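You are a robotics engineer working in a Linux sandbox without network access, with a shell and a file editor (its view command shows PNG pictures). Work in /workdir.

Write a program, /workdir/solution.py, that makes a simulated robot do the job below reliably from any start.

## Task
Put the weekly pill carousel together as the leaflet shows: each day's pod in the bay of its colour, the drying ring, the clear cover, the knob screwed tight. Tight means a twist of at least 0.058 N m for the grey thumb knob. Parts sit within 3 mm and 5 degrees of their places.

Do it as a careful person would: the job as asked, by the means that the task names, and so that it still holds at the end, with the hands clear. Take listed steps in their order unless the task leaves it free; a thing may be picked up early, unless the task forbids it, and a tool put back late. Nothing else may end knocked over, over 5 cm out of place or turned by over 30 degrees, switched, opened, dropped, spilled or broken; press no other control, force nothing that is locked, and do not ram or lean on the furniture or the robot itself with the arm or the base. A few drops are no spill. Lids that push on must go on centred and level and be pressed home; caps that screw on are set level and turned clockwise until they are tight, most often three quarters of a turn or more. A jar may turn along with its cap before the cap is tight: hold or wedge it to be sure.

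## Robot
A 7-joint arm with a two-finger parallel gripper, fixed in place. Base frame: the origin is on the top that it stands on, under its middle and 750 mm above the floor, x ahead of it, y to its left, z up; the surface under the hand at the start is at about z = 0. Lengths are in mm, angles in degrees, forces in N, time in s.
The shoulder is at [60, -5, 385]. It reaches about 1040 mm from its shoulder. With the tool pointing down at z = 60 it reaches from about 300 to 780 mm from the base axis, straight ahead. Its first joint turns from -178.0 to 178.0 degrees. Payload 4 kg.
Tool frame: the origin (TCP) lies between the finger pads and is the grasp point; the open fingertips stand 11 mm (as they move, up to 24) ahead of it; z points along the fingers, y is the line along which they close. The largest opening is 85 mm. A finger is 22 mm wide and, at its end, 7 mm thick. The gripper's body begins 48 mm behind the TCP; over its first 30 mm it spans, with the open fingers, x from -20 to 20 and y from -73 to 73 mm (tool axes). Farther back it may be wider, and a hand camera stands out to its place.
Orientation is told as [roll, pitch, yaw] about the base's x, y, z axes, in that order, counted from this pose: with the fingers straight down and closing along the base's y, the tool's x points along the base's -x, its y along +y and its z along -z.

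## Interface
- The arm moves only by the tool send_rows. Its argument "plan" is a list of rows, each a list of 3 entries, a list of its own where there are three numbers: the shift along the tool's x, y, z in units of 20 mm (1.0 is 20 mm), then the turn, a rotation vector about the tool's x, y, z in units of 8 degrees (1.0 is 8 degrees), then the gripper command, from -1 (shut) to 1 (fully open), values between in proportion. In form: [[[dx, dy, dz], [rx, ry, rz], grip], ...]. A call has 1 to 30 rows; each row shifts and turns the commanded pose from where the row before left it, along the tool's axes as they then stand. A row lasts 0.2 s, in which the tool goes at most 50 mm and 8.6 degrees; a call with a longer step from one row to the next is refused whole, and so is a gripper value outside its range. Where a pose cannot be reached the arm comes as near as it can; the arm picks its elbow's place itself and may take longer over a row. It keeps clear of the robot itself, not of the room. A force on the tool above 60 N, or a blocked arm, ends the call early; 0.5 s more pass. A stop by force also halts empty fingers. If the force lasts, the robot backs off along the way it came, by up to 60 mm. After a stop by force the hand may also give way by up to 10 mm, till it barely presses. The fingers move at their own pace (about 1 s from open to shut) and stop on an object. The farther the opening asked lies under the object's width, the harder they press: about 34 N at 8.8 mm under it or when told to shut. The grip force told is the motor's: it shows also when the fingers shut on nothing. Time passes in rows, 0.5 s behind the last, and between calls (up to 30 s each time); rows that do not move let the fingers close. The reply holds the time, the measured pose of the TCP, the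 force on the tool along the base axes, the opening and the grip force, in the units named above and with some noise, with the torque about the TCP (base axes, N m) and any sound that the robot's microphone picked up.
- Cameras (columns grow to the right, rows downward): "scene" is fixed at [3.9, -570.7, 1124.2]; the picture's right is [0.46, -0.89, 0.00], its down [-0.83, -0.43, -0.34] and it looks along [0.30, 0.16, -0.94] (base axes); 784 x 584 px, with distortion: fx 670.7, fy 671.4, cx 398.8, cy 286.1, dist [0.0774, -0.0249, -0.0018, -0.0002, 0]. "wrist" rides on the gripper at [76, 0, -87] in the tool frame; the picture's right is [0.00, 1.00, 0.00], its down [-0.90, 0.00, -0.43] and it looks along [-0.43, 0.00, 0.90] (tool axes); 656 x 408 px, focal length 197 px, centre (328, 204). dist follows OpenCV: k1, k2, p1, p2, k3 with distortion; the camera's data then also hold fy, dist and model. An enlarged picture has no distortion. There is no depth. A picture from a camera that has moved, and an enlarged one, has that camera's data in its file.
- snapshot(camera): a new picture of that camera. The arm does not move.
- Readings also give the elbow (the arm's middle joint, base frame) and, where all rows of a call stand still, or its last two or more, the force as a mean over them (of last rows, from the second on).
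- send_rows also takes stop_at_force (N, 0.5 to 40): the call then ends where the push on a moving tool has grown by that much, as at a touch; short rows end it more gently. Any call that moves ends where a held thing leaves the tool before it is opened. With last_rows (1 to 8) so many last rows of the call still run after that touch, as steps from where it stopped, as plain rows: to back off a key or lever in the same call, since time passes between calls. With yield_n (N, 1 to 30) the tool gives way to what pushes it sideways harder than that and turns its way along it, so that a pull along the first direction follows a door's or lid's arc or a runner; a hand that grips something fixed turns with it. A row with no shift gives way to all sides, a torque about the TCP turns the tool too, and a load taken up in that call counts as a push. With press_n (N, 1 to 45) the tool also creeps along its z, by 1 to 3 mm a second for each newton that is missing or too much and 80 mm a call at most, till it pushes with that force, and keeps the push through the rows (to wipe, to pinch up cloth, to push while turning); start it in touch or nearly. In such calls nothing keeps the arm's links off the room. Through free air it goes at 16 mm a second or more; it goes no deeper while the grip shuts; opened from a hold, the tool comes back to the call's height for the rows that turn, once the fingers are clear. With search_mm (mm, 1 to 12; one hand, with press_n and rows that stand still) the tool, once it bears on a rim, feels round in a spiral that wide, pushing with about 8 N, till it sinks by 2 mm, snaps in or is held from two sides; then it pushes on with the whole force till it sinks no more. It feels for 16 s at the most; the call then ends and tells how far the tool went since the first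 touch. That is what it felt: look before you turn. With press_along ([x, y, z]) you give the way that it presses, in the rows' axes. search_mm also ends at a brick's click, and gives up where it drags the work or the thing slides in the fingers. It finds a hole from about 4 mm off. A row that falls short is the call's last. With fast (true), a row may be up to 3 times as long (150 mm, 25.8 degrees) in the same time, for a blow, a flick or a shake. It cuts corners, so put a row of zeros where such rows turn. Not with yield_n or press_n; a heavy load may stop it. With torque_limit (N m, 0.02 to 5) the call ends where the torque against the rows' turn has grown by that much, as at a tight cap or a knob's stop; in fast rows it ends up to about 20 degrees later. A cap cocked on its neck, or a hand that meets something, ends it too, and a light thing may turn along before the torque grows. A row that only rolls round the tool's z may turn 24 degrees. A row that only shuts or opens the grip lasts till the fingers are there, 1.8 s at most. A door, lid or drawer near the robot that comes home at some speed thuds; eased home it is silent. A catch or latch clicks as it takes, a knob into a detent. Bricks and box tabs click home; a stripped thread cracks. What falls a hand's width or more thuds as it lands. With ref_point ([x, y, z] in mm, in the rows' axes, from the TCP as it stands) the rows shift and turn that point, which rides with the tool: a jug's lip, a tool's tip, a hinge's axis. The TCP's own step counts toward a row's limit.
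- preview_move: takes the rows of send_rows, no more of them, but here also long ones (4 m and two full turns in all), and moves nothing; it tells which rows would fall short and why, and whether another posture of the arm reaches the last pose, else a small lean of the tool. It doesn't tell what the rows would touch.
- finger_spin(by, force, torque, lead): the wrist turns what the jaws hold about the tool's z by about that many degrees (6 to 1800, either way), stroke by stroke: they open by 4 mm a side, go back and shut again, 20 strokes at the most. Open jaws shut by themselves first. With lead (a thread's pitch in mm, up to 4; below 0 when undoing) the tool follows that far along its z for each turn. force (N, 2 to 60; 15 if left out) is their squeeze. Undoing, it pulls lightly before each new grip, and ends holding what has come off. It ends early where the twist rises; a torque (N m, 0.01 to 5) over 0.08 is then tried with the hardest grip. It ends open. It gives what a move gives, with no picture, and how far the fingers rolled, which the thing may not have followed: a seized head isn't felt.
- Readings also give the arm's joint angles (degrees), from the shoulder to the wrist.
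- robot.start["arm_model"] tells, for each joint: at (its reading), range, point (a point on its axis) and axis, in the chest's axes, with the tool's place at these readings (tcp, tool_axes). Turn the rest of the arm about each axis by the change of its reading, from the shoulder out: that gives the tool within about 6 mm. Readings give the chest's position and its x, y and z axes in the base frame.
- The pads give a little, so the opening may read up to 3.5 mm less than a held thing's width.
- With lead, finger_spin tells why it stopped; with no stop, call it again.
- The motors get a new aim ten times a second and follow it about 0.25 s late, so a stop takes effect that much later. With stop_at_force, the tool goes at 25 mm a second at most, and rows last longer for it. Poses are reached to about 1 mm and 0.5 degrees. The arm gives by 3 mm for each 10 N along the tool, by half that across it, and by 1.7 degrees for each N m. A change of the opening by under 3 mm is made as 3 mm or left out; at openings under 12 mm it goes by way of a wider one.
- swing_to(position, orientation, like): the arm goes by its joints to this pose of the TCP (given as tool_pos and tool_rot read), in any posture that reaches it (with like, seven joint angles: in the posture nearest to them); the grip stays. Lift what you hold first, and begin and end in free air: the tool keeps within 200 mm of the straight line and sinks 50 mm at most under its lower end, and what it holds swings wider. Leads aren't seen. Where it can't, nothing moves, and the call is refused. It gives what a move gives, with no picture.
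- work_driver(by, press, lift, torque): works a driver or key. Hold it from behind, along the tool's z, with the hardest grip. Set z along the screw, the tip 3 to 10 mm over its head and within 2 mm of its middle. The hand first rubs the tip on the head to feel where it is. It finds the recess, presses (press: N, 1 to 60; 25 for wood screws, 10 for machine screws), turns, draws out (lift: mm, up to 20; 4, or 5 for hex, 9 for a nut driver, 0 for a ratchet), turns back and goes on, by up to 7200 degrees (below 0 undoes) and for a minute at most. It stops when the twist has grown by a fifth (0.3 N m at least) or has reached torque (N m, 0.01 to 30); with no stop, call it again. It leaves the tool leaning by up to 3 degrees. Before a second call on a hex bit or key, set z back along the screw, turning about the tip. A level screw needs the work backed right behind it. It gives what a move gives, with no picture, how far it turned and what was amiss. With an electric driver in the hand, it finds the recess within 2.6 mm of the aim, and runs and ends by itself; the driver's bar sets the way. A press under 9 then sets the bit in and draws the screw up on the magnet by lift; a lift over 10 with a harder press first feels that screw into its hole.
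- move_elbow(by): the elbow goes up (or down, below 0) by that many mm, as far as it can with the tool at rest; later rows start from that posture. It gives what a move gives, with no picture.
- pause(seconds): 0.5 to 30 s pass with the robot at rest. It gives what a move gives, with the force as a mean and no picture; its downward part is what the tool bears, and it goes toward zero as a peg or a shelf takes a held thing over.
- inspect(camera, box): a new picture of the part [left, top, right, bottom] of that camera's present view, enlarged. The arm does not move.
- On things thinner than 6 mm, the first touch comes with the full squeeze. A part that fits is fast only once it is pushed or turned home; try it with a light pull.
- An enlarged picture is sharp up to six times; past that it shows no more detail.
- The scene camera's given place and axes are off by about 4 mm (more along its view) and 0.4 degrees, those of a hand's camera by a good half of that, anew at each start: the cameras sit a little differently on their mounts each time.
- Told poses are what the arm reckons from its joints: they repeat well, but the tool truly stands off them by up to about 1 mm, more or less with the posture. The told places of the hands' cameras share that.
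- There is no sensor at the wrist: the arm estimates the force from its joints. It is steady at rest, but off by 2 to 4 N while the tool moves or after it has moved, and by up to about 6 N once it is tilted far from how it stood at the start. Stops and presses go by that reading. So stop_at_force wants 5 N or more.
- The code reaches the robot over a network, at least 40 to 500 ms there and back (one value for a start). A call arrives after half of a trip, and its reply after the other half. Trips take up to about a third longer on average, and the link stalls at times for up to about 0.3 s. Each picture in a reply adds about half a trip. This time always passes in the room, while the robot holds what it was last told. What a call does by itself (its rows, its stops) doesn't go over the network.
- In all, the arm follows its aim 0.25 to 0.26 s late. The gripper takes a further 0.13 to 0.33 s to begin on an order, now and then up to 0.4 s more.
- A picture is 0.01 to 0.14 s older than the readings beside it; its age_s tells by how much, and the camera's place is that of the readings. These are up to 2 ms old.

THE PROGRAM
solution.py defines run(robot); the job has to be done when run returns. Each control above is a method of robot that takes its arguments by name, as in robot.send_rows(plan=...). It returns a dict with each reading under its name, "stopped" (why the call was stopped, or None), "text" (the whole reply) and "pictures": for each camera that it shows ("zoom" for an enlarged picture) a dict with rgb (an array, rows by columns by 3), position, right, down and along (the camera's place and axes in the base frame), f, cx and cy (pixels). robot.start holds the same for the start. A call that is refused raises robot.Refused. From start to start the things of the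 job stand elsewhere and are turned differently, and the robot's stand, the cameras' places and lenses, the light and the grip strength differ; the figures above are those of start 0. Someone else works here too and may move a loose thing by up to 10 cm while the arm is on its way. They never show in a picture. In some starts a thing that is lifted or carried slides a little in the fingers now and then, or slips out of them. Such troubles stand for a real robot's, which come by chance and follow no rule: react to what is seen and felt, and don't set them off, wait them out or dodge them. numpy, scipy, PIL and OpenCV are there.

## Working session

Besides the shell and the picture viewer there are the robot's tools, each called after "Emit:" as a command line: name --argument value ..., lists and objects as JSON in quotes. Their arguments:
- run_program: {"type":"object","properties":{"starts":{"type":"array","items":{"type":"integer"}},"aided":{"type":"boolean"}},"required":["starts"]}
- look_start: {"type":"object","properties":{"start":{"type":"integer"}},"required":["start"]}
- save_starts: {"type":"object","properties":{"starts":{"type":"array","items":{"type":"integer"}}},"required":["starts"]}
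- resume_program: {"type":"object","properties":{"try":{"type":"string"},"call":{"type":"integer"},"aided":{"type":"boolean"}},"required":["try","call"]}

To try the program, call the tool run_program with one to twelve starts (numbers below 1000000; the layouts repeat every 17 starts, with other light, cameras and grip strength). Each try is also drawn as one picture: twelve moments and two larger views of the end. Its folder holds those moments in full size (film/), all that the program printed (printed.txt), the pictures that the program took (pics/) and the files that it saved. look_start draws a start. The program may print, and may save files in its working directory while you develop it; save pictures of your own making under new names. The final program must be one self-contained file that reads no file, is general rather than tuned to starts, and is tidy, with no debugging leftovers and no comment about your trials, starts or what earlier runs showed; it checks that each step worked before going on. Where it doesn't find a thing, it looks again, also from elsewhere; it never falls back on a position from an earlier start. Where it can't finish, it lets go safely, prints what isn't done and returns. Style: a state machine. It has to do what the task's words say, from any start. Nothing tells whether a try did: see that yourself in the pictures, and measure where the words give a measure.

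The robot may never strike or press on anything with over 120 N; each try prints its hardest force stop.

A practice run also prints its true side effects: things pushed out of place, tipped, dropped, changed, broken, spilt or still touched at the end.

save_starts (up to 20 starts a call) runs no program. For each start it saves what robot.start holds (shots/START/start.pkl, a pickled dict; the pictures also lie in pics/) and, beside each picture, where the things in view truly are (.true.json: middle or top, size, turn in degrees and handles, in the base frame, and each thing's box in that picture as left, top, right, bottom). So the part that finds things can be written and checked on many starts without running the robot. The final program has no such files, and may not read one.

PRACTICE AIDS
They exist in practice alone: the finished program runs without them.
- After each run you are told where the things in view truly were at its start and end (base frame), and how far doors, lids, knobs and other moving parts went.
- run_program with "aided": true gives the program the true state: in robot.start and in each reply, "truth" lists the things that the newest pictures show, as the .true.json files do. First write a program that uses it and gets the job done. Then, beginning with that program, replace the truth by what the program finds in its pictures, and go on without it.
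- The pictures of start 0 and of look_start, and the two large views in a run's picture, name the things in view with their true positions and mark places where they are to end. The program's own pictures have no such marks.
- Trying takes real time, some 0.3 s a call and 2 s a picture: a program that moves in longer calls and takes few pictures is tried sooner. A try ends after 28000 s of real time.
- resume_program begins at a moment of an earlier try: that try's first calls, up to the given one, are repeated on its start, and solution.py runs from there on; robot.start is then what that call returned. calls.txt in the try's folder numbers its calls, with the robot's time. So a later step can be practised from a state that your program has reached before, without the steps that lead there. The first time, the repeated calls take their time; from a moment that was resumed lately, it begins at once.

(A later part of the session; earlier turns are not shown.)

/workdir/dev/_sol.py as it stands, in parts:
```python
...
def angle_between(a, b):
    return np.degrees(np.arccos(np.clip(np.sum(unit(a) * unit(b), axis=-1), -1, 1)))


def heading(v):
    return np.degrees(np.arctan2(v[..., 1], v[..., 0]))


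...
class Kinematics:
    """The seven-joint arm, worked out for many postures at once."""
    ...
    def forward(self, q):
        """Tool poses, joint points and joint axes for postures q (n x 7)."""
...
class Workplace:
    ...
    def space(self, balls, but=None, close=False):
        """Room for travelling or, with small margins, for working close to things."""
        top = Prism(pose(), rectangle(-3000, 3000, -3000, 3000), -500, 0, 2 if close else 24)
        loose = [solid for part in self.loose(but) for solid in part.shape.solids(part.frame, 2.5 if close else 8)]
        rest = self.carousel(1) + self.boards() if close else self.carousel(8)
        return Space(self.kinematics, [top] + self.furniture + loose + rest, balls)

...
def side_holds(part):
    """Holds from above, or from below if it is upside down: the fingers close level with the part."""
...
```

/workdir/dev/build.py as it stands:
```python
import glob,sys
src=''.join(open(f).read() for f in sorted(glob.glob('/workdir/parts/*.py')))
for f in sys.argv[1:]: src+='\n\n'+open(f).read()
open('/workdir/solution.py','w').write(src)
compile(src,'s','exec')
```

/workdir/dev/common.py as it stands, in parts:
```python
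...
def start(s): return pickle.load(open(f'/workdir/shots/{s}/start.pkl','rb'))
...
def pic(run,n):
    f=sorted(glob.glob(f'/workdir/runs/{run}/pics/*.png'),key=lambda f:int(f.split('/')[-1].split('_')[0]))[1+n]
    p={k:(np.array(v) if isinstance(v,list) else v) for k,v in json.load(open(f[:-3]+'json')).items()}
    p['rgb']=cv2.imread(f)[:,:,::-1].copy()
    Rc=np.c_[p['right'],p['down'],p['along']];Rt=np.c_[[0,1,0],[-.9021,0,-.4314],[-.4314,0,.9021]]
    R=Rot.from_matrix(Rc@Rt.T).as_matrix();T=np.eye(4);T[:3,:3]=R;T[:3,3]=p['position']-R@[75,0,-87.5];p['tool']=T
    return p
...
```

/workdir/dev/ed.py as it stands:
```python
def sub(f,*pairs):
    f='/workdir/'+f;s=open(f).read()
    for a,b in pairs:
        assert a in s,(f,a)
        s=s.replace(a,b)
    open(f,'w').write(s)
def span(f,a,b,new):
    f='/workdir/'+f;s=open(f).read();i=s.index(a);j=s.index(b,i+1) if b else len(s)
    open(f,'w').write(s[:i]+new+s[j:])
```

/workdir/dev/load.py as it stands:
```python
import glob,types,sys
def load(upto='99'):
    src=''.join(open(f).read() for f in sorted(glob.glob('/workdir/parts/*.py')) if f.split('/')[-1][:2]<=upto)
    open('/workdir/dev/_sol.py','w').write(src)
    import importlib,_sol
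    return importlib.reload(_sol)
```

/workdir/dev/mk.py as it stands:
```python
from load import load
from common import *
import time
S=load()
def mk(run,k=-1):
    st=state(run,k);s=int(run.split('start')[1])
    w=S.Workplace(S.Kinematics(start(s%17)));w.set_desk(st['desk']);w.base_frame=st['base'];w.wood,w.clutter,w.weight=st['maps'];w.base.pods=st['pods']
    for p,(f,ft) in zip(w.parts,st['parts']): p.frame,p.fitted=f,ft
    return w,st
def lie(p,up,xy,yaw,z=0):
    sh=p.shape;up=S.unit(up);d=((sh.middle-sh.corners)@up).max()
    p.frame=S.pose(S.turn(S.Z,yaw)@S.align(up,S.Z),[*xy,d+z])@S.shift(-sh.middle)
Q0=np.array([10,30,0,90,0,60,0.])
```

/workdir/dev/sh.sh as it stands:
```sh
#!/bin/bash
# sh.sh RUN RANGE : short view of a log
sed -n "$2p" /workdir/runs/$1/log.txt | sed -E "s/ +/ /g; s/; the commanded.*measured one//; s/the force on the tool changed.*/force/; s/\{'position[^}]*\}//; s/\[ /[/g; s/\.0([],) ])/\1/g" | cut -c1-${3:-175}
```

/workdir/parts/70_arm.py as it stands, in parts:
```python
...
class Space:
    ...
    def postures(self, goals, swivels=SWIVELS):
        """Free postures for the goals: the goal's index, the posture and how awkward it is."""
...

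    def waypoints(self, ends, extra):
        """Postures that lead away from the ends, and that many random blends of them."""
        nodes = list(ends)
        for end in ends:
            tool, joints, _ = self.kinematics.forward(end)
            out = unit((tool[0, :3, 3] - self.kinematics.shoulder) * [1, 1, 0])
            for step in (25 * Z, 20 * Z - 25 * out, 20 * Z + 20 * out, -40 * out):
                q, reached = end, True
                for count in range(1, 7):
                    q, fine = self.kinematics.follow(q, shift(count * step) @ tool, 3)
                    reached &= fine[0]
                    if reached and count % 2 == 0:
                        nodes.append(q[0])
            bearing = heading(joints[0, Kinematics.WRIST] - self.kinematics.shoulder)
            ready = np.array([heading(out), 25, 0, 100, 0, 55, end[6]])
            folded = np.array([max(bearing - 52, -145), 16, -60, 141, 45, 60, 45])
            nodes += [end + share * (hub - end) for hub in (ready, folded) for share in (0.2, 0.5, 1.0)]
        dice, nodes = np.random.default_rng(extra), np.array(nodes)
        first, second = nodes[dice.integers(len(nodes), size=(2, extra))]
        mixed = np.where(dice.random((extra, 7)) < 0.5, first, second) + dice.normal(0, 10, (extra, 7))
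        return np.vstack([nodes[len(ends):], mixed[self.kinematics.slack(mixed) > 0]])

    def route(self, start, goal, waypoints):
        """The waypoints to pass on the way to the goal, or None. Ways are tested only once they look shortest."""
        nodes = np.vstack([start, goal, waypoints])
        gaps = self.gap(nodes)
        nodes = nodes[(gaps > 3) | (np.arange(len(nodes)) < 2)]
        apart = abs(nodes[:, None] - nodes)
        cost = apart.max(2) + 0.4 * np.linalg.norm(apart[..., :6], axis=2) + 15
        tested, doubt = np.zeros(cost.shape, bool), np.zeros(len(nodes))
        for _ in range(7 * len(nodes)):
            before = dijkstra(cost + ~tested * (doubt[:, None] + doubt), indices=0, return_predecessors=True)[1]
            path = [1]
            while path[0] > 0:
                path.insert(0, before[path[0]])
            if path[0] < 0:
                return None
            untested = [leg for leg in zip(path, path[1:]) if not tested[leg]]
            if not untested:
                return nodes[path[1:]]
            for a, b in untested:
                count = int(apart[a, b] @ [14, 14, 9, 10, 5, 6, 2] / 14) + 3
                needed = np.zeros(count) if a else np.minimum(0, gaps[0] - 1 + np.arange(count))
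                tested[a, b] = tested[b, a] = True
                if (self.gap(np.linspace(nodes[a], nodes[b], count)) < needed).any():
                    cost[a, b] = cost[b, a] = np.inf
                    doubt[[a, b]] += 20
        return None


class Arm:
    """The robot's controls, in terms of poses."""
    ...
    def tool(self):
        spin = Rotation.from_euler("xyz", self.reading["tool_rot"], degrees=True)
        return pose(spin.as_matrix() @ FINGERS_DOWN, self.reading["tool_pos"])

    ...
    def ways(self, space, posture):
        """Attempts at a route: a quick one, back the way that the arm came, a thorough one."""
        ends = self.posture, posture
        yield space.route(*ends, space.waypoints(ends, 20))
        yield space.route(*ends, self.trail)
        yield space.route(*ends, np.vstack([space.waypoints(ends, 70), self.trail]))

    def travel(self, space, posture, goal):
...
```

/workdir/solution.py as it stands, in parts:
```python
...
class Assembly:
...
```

```bash
cd /workdir/dev; python3 - <<'E'
from ed import *
sub('parts/70_arm.py',
("""        tested, doubt = np.zeros(cost.shape, bool), np.zeros(len(nodes))
""","""        tested = np.zeros(cost.shape, bool)
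"""),
("""dijkstra(cost + ~tested * (doubt[:, None] + doubt), indices""","""dijkstra(cost, indices"""),
("""                    doubt[[a, b]] += 20
""",""),
("""            tool, joints, _ = self.kinematics.forward(end)
""","""            tool = self.kinematics.forward(end)[0]
"""),
("""            bearing = heading(joints[0, Kinematics.WRIST] - self.kinematics.shoulder)
""",""),
("""            folded = np.array([max(bearing - 52, -145), 16, -60, 141, 45, 60, 45])
            nodes += [end + share * (hub - end) for hub in (ready, folded) for share in (0.2, 0.5, 1.0)]
""","""            nodes += [end + share * (ready - end) for share in (0.2, 0.5, 1.0)]
"""),
("""    def waypoints(self, ends, extra):""","""    def foldings(self, ends):
        \"\"\"Postures that lead from the ends to the arm folded up, so that it can turn past things close by.\"\"\"
        wrists = self.kinematics.forward(ends)[1][:, Kinematics.WRIST] - self.kinematics.shoulder
        folded = np.array([[max(bearing - 52, -145), 16, -60, 141, 45, 60, 45] for bearing in heading(wrists)])
        return np.vstack([ends + share * (folded - ends) for share in (0.5, 1.0)])

    def waypoints(self, ends, extra):"""),
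("""        for _ in range(7 * len(nodes)):""","""        for _ in range(5 * len(nodes)):"""),
("""Attempts at a route: a quick one, back the way that the arm came, a thorough one.""","""Attempts at a route: a quick one, one folded up or back the way that the arm came, a thorough one."""),
("""        ends = self.posture, posture
""","""        ends = np.array([self.posture, posture])
"""),
("""        yield space.route(*ends, self.trail)
        yield space.route(*ends, np.vstack([space.waypoints(ends, 70), self.trail]))
""","""        yield space.route(*ends, np.vstack([space.foldings(ends), self.trail]))
        yield space.route(*ends, np.vstack([space.foldings(ends), space.waypoints(ends, 80)]))
"""))
E
cd ..; python3 dev/build.py; cd dev; cat > t19.py <<'E'
from mk import *
w,st=mk('024_start2017')
h=[h for h in S.side_holds(w.ring) if abs(S.angle_between(h.tool[:3,2],-S.Z)-30)<1][0]
class R: start=start(11)
arm=S.Arm(R)
for balls in (h.balls(),):
  sp=w.space(balls,w.ring)
  Q=[]
  for n in (211,214):
    T=pic('024_start2017',n)['tool']
    i,q,a=sp.postures(T[None],[0,35,-35,75,-75]);Q.append(q)
  Q[0]=np.array([[-14., 46.2,-27.5,110.9,0.5,50.7,139.6],[5.7,42.1,1.7,111.7,-22.,54.4,163.2],[39.4,42.4,-1.8,111.3,-158.1,-54.6,16.7]])
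  for s in list(Q[1][:3])+[np.array([-116.,44,-23,130,-15,29,146])]:
    arm.reading={'joint angles':s}
    for g in Q[0][:4]:
      t=time.time()
      for r in arm.ways(sp,g):
        print(None if r is None else len(r),round(time.time()-t,1),end=' | ')
        if r is not None: break
    print()
E
time python3 t19.py
```

```text
None 2.5 | 3 2.7 | None 2.4 | 3 2.6 | None 5.6 | 3 5.9 | 
None 4.2 | 3 4.5 | None 4.6 | 3 4.9 | None 6.4 | 3 6.8 | 
None 2.0 | 3 2.1 | None 2.8 | 3 3.0 | None 6.5 | 3 6.8 | 
None 0.8 | 3 1.0 | None 1.0 | 3 1.1 | None 2.4 | 3 2.7 | 
real	0m44.431s
user	0m42.546s
sys	0m2.080s
```

```bash
cd /workdir/dev; cat res.py; cat x_res*.py 2>/dev/null | cut -c1-300 | head -30
```

```text
# build a solution that resumes from the state saved at a call: res.py RUN CALL [extra dev files]
import sys,base64,pickle,zlib,os
from common import start
run,n=sys.argv[1:3]
st=pickle.load(open(f'/workdir/runs/{run}/state{n}.pkl','rb'));s=start(int(run.split('start')[1])%17)
st['start']={k:s[k] for k in('arm_model','chest axes','chest position')}
open('/workdir/dev/x_res.py','w').write(f'''
import base64,zlib
_st=pickle.loads(zlib.decompress(base64.b64decode({base64.b64encode(zlib.compress(pickle.dumps(st)))!r})))
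_K=Kinematics.__init__
Kinematics.__init__=lambda s,start:_K(s,start if 'arm_model' in start else _st['start'])
def _fd(s):
    w=s.work;w.set_desk(_st['desk']);w.base_frame=_st['base'];w.wood,w.clutter,w.weight=_st['maps'];w.base.pods=_st['pods'];s.eyes.mount=_st['mount'];s.eyes.white=_st['white']
    for p,(f,ft) in zip(w.parts,_st['parts']): p.frame,p.fitted,p.certainty=f,ft,.9
    return s.next_part
Assembly.find_desk=_fd
''')
os.system('cd /workdir; python3 dev/build.py dev/x_log.py dev/x_res.py '+' '.join(sys.argv[3:]))

import base64,zlib
_st=pickle.loads(zlib.decompress(base64.b64decode(b'eJzs3QdUFVu6LmwySpIgOeecc6r5vSImREUMiBhIooKABMUsEgQFRcUsKAbMYhZFBUFRUIIRFcw5C4oCBn62fdvTfbt7n773jt7h/PWMoUCtWcWsYtbLN2sVa80XWflESOCHObkmWSJh4fGRuVlK0YlTYmdYjQuNiQu3mpIYlTApOC4ueEZultS4uPDQmOj4hLjE0ITcFblZoj9a5maJR4f9pcmKXB+BtFwvwZDchblDc018BH1EfETS
_K=Kinematics.__init__
Kinematics.__init__=lambda s,start:_K(s,start if 'arm_model' in start else _st['start'])
def _fd(s):
    w=s.work;w.set_desk(_st['desk']);w.base_frame=_st['base'];w.wood,w.clutter,w.weight=_st['maps'];w.base.pods=_st['pods'];s.eyes.mount=_st['mount'];s.eyes.white=_st['white']
    for p,(f,ft) in zip(w.parts,_st['parts']): p.frame,p.fitted,p.certainty=f,ft,.9
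    return s.next_part
Assembly.find_desk=_fd
```

```bash
cd /workdir/dev; cat > x_f1.py <<'E'

_fd0=Assembly.find_desk
def _fd1(s):
    _fd0(s);s.part=s.work.ring;s.part.frame=None
    return s.lost
Assembly.find_desk=_fd1
E
python3 res.py 024_start2017 357 dev/x_f1.py; wc -l ../solution.py
```

```text
2089 ../solution.py
```

Emit:
resume_program --try "024_start2017" --call 409 --aided true

```text
start 2017: the program ran to its end; ended at 1269 s after 295 calls; force stops 0; side effects: week ring on the floor; picture: runs/025_start2017/film.png
truly, at the start (base frame, mm): pill carousel base middle [337.0, 118.0, 40.0], turned -90.0 degrees; monday pod middle [511.0, 269.0, 17.0], turned -152.0 degrees; tuesday pod middle [377.0, 477.0, 26.0], turned -70.0 degrees; wednesday pod middle [157.0, 69.0, 17.0], turned 29.0 degrees; thursday pod middle [339.0, 253.0, 17.0], turned 16.0 degrees; friday pod middle [206.0, 205.0, 17.0], turned -4.0 degrees; saturday pod middle [190.0, 324.0, 26.0], turned -159.0 degrees; sunday pod middle [299.0, 448.0, 26.0], turned -144.0 degrees; drying ring middle [164.0, -227.0, 21.0], turned 62.0 degrees; clear cover middle [386.0, -195.0, 31.0], turned -118.0 degrees; grey thumb knob middle [252.0, -353.0, 9.0], turned -28.0 degrees; pod board middle [306.0, 387.0, 5.0], turned -80.0 degrees; clear tape middle [296.0, 536.0, 9.0]; white plastic pouch middle [297.0, 602.0, 6.0]
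truly, at the end (base frame, mm): pill carousel base middle [337.0, 118.0, 40.0], turned -90.0 degrees; monday pod middle [287.0, 118.0, 31.0], turned 180.0 degrees; tuesday pod middle [306.0, 157.0, 31.0], turned 129.0 degrees; wednesday pod middle [348.0, 166.0, 31.0], turned 77.0 degrees; thursday pod middle [381.0, 140.0, 31.0], turned 26.0 degrees; friday pod middle [382.0, 96.0, 31.0], turned -25.0 degrees; saturday pod middle [348.0, 69.0, 31.0], turned -77.0 degrees; sunday pod middle [306.0, 79.0, 31.0], turned -129.0 degrees; clear cover middle [386.0, -195.0, 31.0], turned -118.0 degrees; grey thumb knob middle [252.0, -353.0, 9.0], turned -28.0 degrees; upper organiser drawer middle [660.0, 352.0, 67.0], slid to 0.0 (shut 0.0, open 130.0); lower organiser drawer middle [659.0, 352.0, 17.0], slid to 1.5 (shut 0.0, open 130.0); clear tape middle [296.0, 536.0, 9.0]; desk organiser middle [663.0, 270.0, 55.0], turned -90.0 degrees; white plastic pouch middle [297.0, 602.0, 6.0]; pod board middle [306.0, 387.0, 5.0], turned -80.0 degrees
truly, parts that move: upper organiser drawer slides from 0 (shut) to 130 (open) mm: 0 at the start, 0 to 0 on the way, 0 at the end; lower organiser drawer slides from 0 (shut) to 130 (open) mm: 1.5 at the start, 1.5 to 1.5 on the way, 1.5 at the end; binder clip jaw turns from 0 (shut) to 40 (open) degrees: -0 at the start, -0 to -0 on the way, -0 at the end
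Not done: the drying ring, the cover, the knob
```

```bash
cd /workdir; dev/sh.sh 025_start2017 '1,900' 200 | grep -v "TRAVEL FAILED" | head -50; grep -c "TRAVEL FAILED" runs/025_start2017/log.txt; head -40 runs/025_start2017/calls.txt | tr '\n' ';'
```

```text
[632s cpu0 #0] lost the drying ring w28.1 f0.1
[634s cpu0 #1] measure the drying ring w85 f0.0
[634s cpu0 #2] find_again the drying ring w85 f0.1
 examine [131.8 -367. 25. ] -> the drying ring c[90.2 -378.4 14.5] yaw74 tilt91.6 ERR[-0.8 -0.4 -0.5] tyaw-116 ttilt90 0.75 q0.75/5 pic4
[663s cpu6 #12] measure the drying ring w85 f0.0
 examine [90.2 -378.4 14.5] -> the drying ring c[91.1 -377.1 15.8] yaw64 tilt89.9 ERR[0.1 0.9 0.8] tyaw-116 ttilt90 0.98 q0.98/2 pic6
 examine [91.1 -377.1 15.8] -> the drying ring c[90.8 -376.9 16.2] yaw64 tilt90.2 ERR[-0.2 1.1 1.2] tyaw-116 ttilt90 0.97 q0.97/2 pic8
 measure True c[90.8 -377.1 16.6] yaw64 tilt90 ERR[-0.2 0.9 1.6] tyaw-116 ttilt90 q0.97/1 pic8
[690s cpu10 #21] approach the drying ring w85 f0.1
[690s cpu10 #21] measure the drying ring w85 f0.1
 examine [90.8 -377.1 16.6] -> the drying ring c[91. -376.8 15. ] yaw64 tilt90 ERR[-0. 1.2 -0. ] tyaw-116 ttilt90 0.98 q0.98/2 pic10
 examine [91. -376.8 15. ] -> the drying ring c[90.7 -377. 15.9] yaw64 tilt90.2 ERR[-0.3 1. 0.9] tyaw-116 ttilt90 0.97 q0.97/2 pic12
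 measure True c[90.7 -376.9 15.7] yaw64 tilt90 ERR[-0.3 1.1 0.7] tyaw-116 ttilt90 q0.95/1 pic12
[699s cpu13 #28] approach the drying ring w85 f0.1
[699s cpu13 #28] measure the drying ring w85 f0.1
 examine [90.7 -376.9 15.7] -> the drying ring c[91.3 -376.7 15. ] yaw64 tilt90 ERR[0.3 1.3 0. ] tyaw-116 ttilt90 0.97 q0.97/2 pic14
 examine [91.3 -376.7 15. ] -> the drying ring c[90.5 -377.8 14.8] yaw63 tilt89.8 ERR[-0.5 0.2 -0.2] tyaw-116 ttilt90 1.00 q1.00/2 pic16
 measure True c[90.6 -376.9 16.6] yaw64 tilt90 ERR[-0.4 1.1 1.6] tyaw-116 ttilt90 q0.88/1 pic16
[710s cpu15 #35] approach the drying ring w85 f0.1
[710s cpu15 #35] measure the drying ring w85 f0.1
 examine [90.6 -376.9 16.6] -> the drying ring c[90.4 -377.5 14.9] yaw63 tilt89.8 ERR[-0.6 0.5 -0.1] tyaw-116 ttilt90 0.95 q0.95/2 pic18
 examine [90.4 -377.5 14.9] -> the drying ring c[91. -377. 15.] yaw64 tilt90 ERR[0. 1. -0.] tyaw-116 ttilt90 0.99 q0.99/2 pic20
 measure True c[90.5 -377. 16.1] yaw64 tilt90 ERR[-0.5 1. 1.1] tyaw-116 ttilt90 q0.94/1 pic20
[717s cpu18 #42] approach the drying ring w85 f0.1
 confirm True q0.99/1 pic22
 hold w32 asmFalse tilt30 open54 cost59 q[-135. 69. 3. 120. 105. -60. 10.]
[734s cpu21 #49] grasp the drying ring w54.2 f0.1
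 #50 send_rows {'stop_at_force': 8.0} pos[73.2, -368.1, 23.9] F[-0.9, -1.1, 2.6] M[0.08, 0.31, 0.27] w54.2 STOP None
 confirm True q0.98/1 pic24
[742s cpu21 #54] carry the drying ring w32 f16.6
 in_hand True c[90.6 -376.9 64.4] yaw64 tilt90.1 ERR[-0.4 0.1 -0.6] tyaw-116 ttilt90 hold[8.2 -4.6 31.2] 30.1 q1.00/1 pic26
 REFUSED swing_to it found no way there; nothing moved
 REFUSED swing_to it found no way there; nothing moved
 REFUSED swing_to it found no way there; nothing moved
 REFUSED swing_to it found no way there; nothing moved
 REFUSED swing_to it found no way there; nothing moved
[813s cpu81 #65] set_aside the drying ring w32 f17.2
 #66 send_rows {'stop_at_force': 8.0} pos[-7.7, -351.7, 31.4] F[-1.1, -0.9, 3.9] M[0.05, -0.01, 0.16] w32 STOP None
[823s cpu81 #68] measure the drying ring w37.8 f0.0
 examine [1.6 -353.2 11.7] -> the drying ring c[1.2 -353.4 11.9] yaw-4 tilt0.1 ERR[0.2 0.6 -0.1] tyaw116 ttilt0 0.94 q0.94/2 pic28
 examine [27.7 -365.1 25. ] -> the drying ring c[1. -353.1 12.3] yaw1 tilt0.1 ERR[-0. 0.9 0.3] tyaw116 ttilt0 0.85 q0.93/5 pic30
 examine [1.2 -353.4 11.9] -> the drying ring c[1. -353.1 12.1] yaw-1 tilt0.2 ERR[0. 0.9 0.1] tyaw116 ttilt0 0.91 q0.91/2 pic31
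 measure True c[1. -353.2 12.5] yaw4 tilt0.2 ERR[0. 0.8 0.5] tyaw116 ttilt0 q0.90/1 pic31
[833s cpu85 #76] approach the drying ring w85 f0.0
 confirm True q0.95/1 pic33
 hold w32 asmTrue tilt15 open54 cost34 q[-108. 43. 8. 122. -48. 28. -31.]
[843s cpu86 #80] grasp the drying ring w54.2 f0.1
 #81 send_rows {'stop_at_force': 8.0} pos[-3.1, -351.8, 36.6] F[-1.7, -0.8, 1.2] M[0.01, -0.3, 0.12] w54.2 STOP None
 confirm True q0.92/1 pic35
[850s cpu86 #85] carry the drying ring w32 f17.2
13
1 0.1 s snapshot;2 12.9 s swing_to;3 12.9 s snapshot;4 19.7 s swing_to;5 19.8 s snapshot;6 19.9 s snapshot;7 24.4 s snapshot;8 24.5 s snapshot;9 32.2 s swing_to;10 32.3 s snapshot;11 32.4 s inspect;12 35.6 s swing_to;13 35.7 s snapshot;14 35.8 s inspect;15 39.2 s swing_to;16 39.3 s snapshot;17 39.4 s inspect;18 44.4 s swing_to;19 45.5 s swing_to;20 45.6 s snapshot;21 45.7 s inspect;22 51.1 s swing_to;23 51.1 s snapshot;24 51.2 s inspect;25 55.4 s swing_to;26 55.4 s snapshot;27 56.0 s inspect;28 56.4 s inspect;29 56.8 s inspect;30 57.2 s inspect;31 57.6 s inspect;32 58.0 s inspect;33 58.4 s inspect;34 61.2 s swing_to;35 61.2 s snapshot;36 61.7 s inspect;37 62.5 s inspect;38 67.4 s swing_to;39 67.5 s snapshot;40 70.4 s swing_to;
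```

View /workdir/runs/025_start2017/film.png

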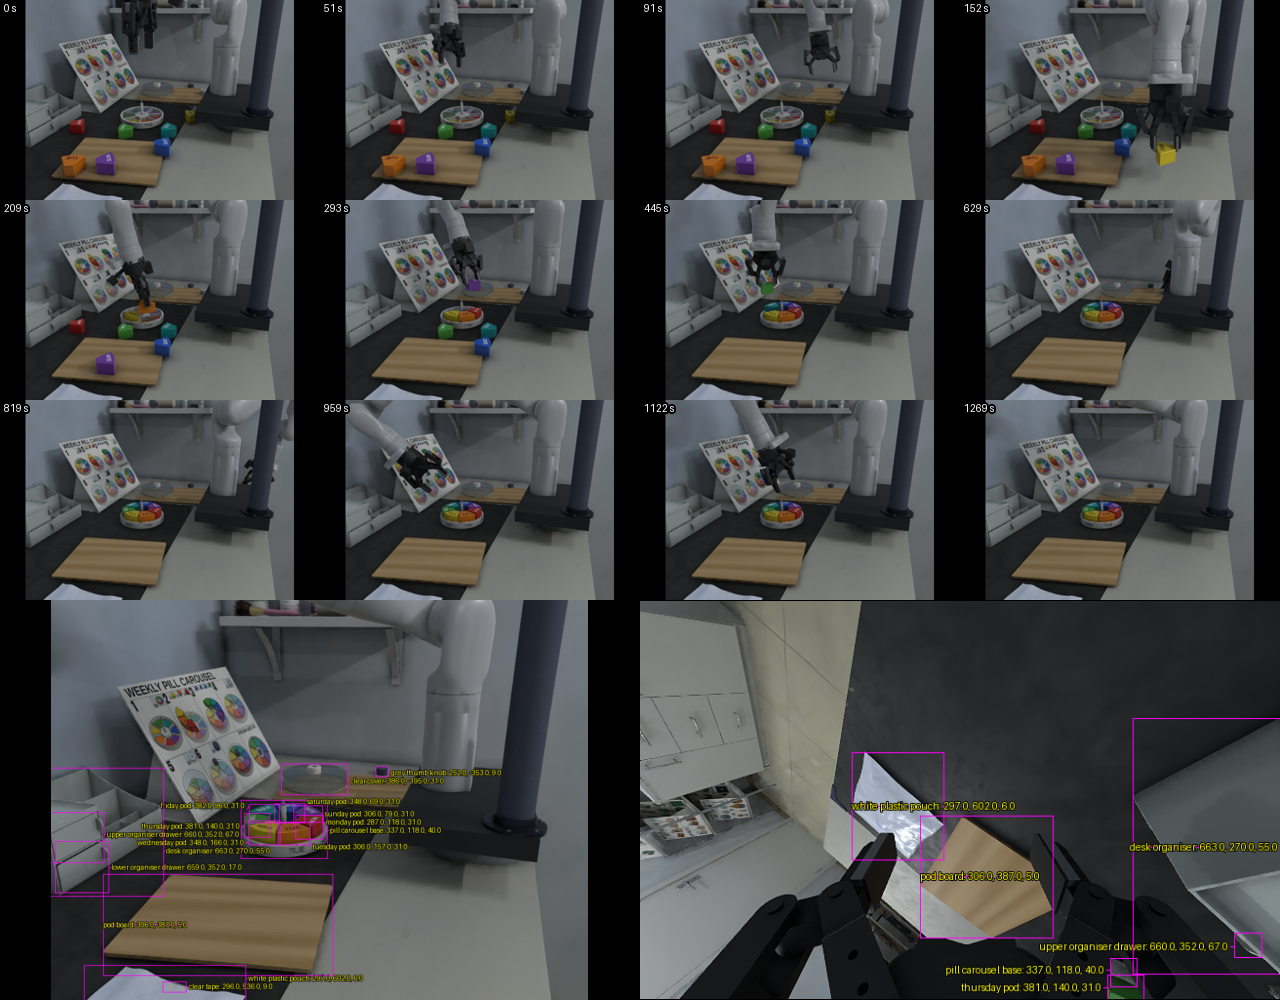

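```bash
cd /workdir; grep -n "carry" runs/025_start2017/log.txt; sed -n '33,52p' runs/025_start2017/log.txt | cut -c1-200; echo ...; awk '/\[850s/{f=1} f' runs/025_start2017/log.txt | cut -c1-330 | head -14
```

```text
30:[742s cpu21 #54] carry the drying ring w32.0 f16.6
62:[850s cpu86 #85] carry the drying ring w32.0 f17.2
    TRAVEL FAILED to [427.6 -20.  141.2] [-15.9  47.5   1.2  98.2 -19.2  61.6 -19.7]
    REFUSED swing_to it found no way there; nothing moved
    TRAVEL FAILED to [429.4 252.  141.2] [33.  58.2 -0.1 70.7 -1.5 81.1 -2.5]
    TRAVEL FAILED to [427.3 254.5 141.2] [38.4 57.8 -0.3 71.8  6.  80.1  8.8]
    TRAVEL FAILED to [429.5 242.6 141.2] [ 18.8  51.1   1.3  88.8 -25.6  63.9 -31.5]
    REFUSED swing_to it found no way there; nothing moved
    TRAVEL FAILED to [427.4 240.  141.2] [ 16.4  47.1   3.2  99.3 -36.9  54.2 -36.5]
    TRAVEL FAILED to [424.8 -21.6 141.2] [-20.1  44.8   2.9 106.1 -29.6  54.6 -24.7]
    TRAVEL FAILED to [427.5  -5.5 141.2] [12.4 47.1 -1.8 99.5 21.4 60.4 21. ]
    TRAVEL FAILED to [424.4 256.1 141.2] [43.5 55.8 -0.5 76.7 13.6 75.4 19.4]
    REFUSED swing_to it found no way there; nothing moved
    TRAVEL FAILED to [429.5 242.6 141.2] [  4.3  54.1 -23.8  88.1  -4.9  59.7 -48.9]
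    TRAVEL FAILED to [427.4 240.  141.2] [ -0.4  50.3 -23.6  98.6 -13.3  46.7 -56.9]
    TRAVEL FAILED to [421.2 256.6 141.2] [48.  52.7 -1.1 84.5 21.8 67.9 28.3]
    REFUSED swing_to it found no way there; nothing moved
    TRAVEL FAILED to [424.6  -3.9 141.2] [ 16.1  44.4  -3.7 107.6  32.5  53.2  25.3]
[813s cpu81 #65] set_aside the drying ring w32.0 f17.2
    #66 send_rows {'stop_at_force': 8.0} pos[-7.7, -351.7, 31.4] F[-1.1, -0.9, 3.9] M[0.05, -0.01, 0.16] w32.0 STOP None
[823s cpu81 #68] measure the drying ring w37.8 f0.0
    examine [   1.6 -353.2   11.7] -> the drying ring c[   1.2 -353.4   11.9] yaw-4 tilt0.1 ERR[ 0.2  0.6 -0.1] tyaw116.0 ttilt0 0.94 q0.94/2 pic28
...
[850s cpu86 #85] carry the drying ring w32.0 f17.2
    in_hand True c[   0.8 -353.5   62.8] yaw4 tilt0.1 ERR[-0.2  0.5  0.8] tyaw116.0 ttilt0 hold[-4.9  1.3 36.2] 15.2 q0.97/1 pic37
    #89 swing_to {'position': [246.6306984298002, -78.61298540127868, 261.57898913001634]} pos[-10.9, -189.1, 262.0] F[-1.0, -2.1, 1.3] M[0.19, -0.27, -0.13] w28.1 STOP the held thing left the tool; the commanded pose is now the measured one heard: thud
    TRAVEL FAILED to [342.4 118.5 151.2] [ 21.3  35.1   0.4 117.5  -2.4  42.5  -4. ]
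[863s cpu91 #89] lost the drying ring w28.1 f0.0
    #90 send_rows {} pos[-11.3, -188.9, 301.6] F[-0.4, -1.7, -0.3] M[0.15, -0.12, -0.02] w28.1 STOP None heard: thud, thud
[865s cpu91 #90] measure the drying ring w28.1 f0.1
[867s cpu91 #91] find_again the drying ring w84.6 f0.0
    examine [341.4  59.1  25. ] -> None 0.00 q0.68/11 pic42
    examine [295.3 151.1  25. ] -> None 0.00 q0.66/11 pic43
    examine [277.4 109.1  25. ] -> None 0.00 q0.55/11 pic44
    examine [297.4  69.1  25. ] -> None 0.00 q0.57/11 pic45
    examine [339.3 159.1  25. ] -> None 0.00 q0.63/11 pic46
    examine [375.4  87.2  25. ] -> None 0.00 q0.62/11 pic47
```

```bash
cd /workdir; python3 dev/build.py dev/x_log.py; python3 dev/lint.py
```

```text
unused globals set()
unused attrs {'SWIVELS'}
long [] lines 2003
```

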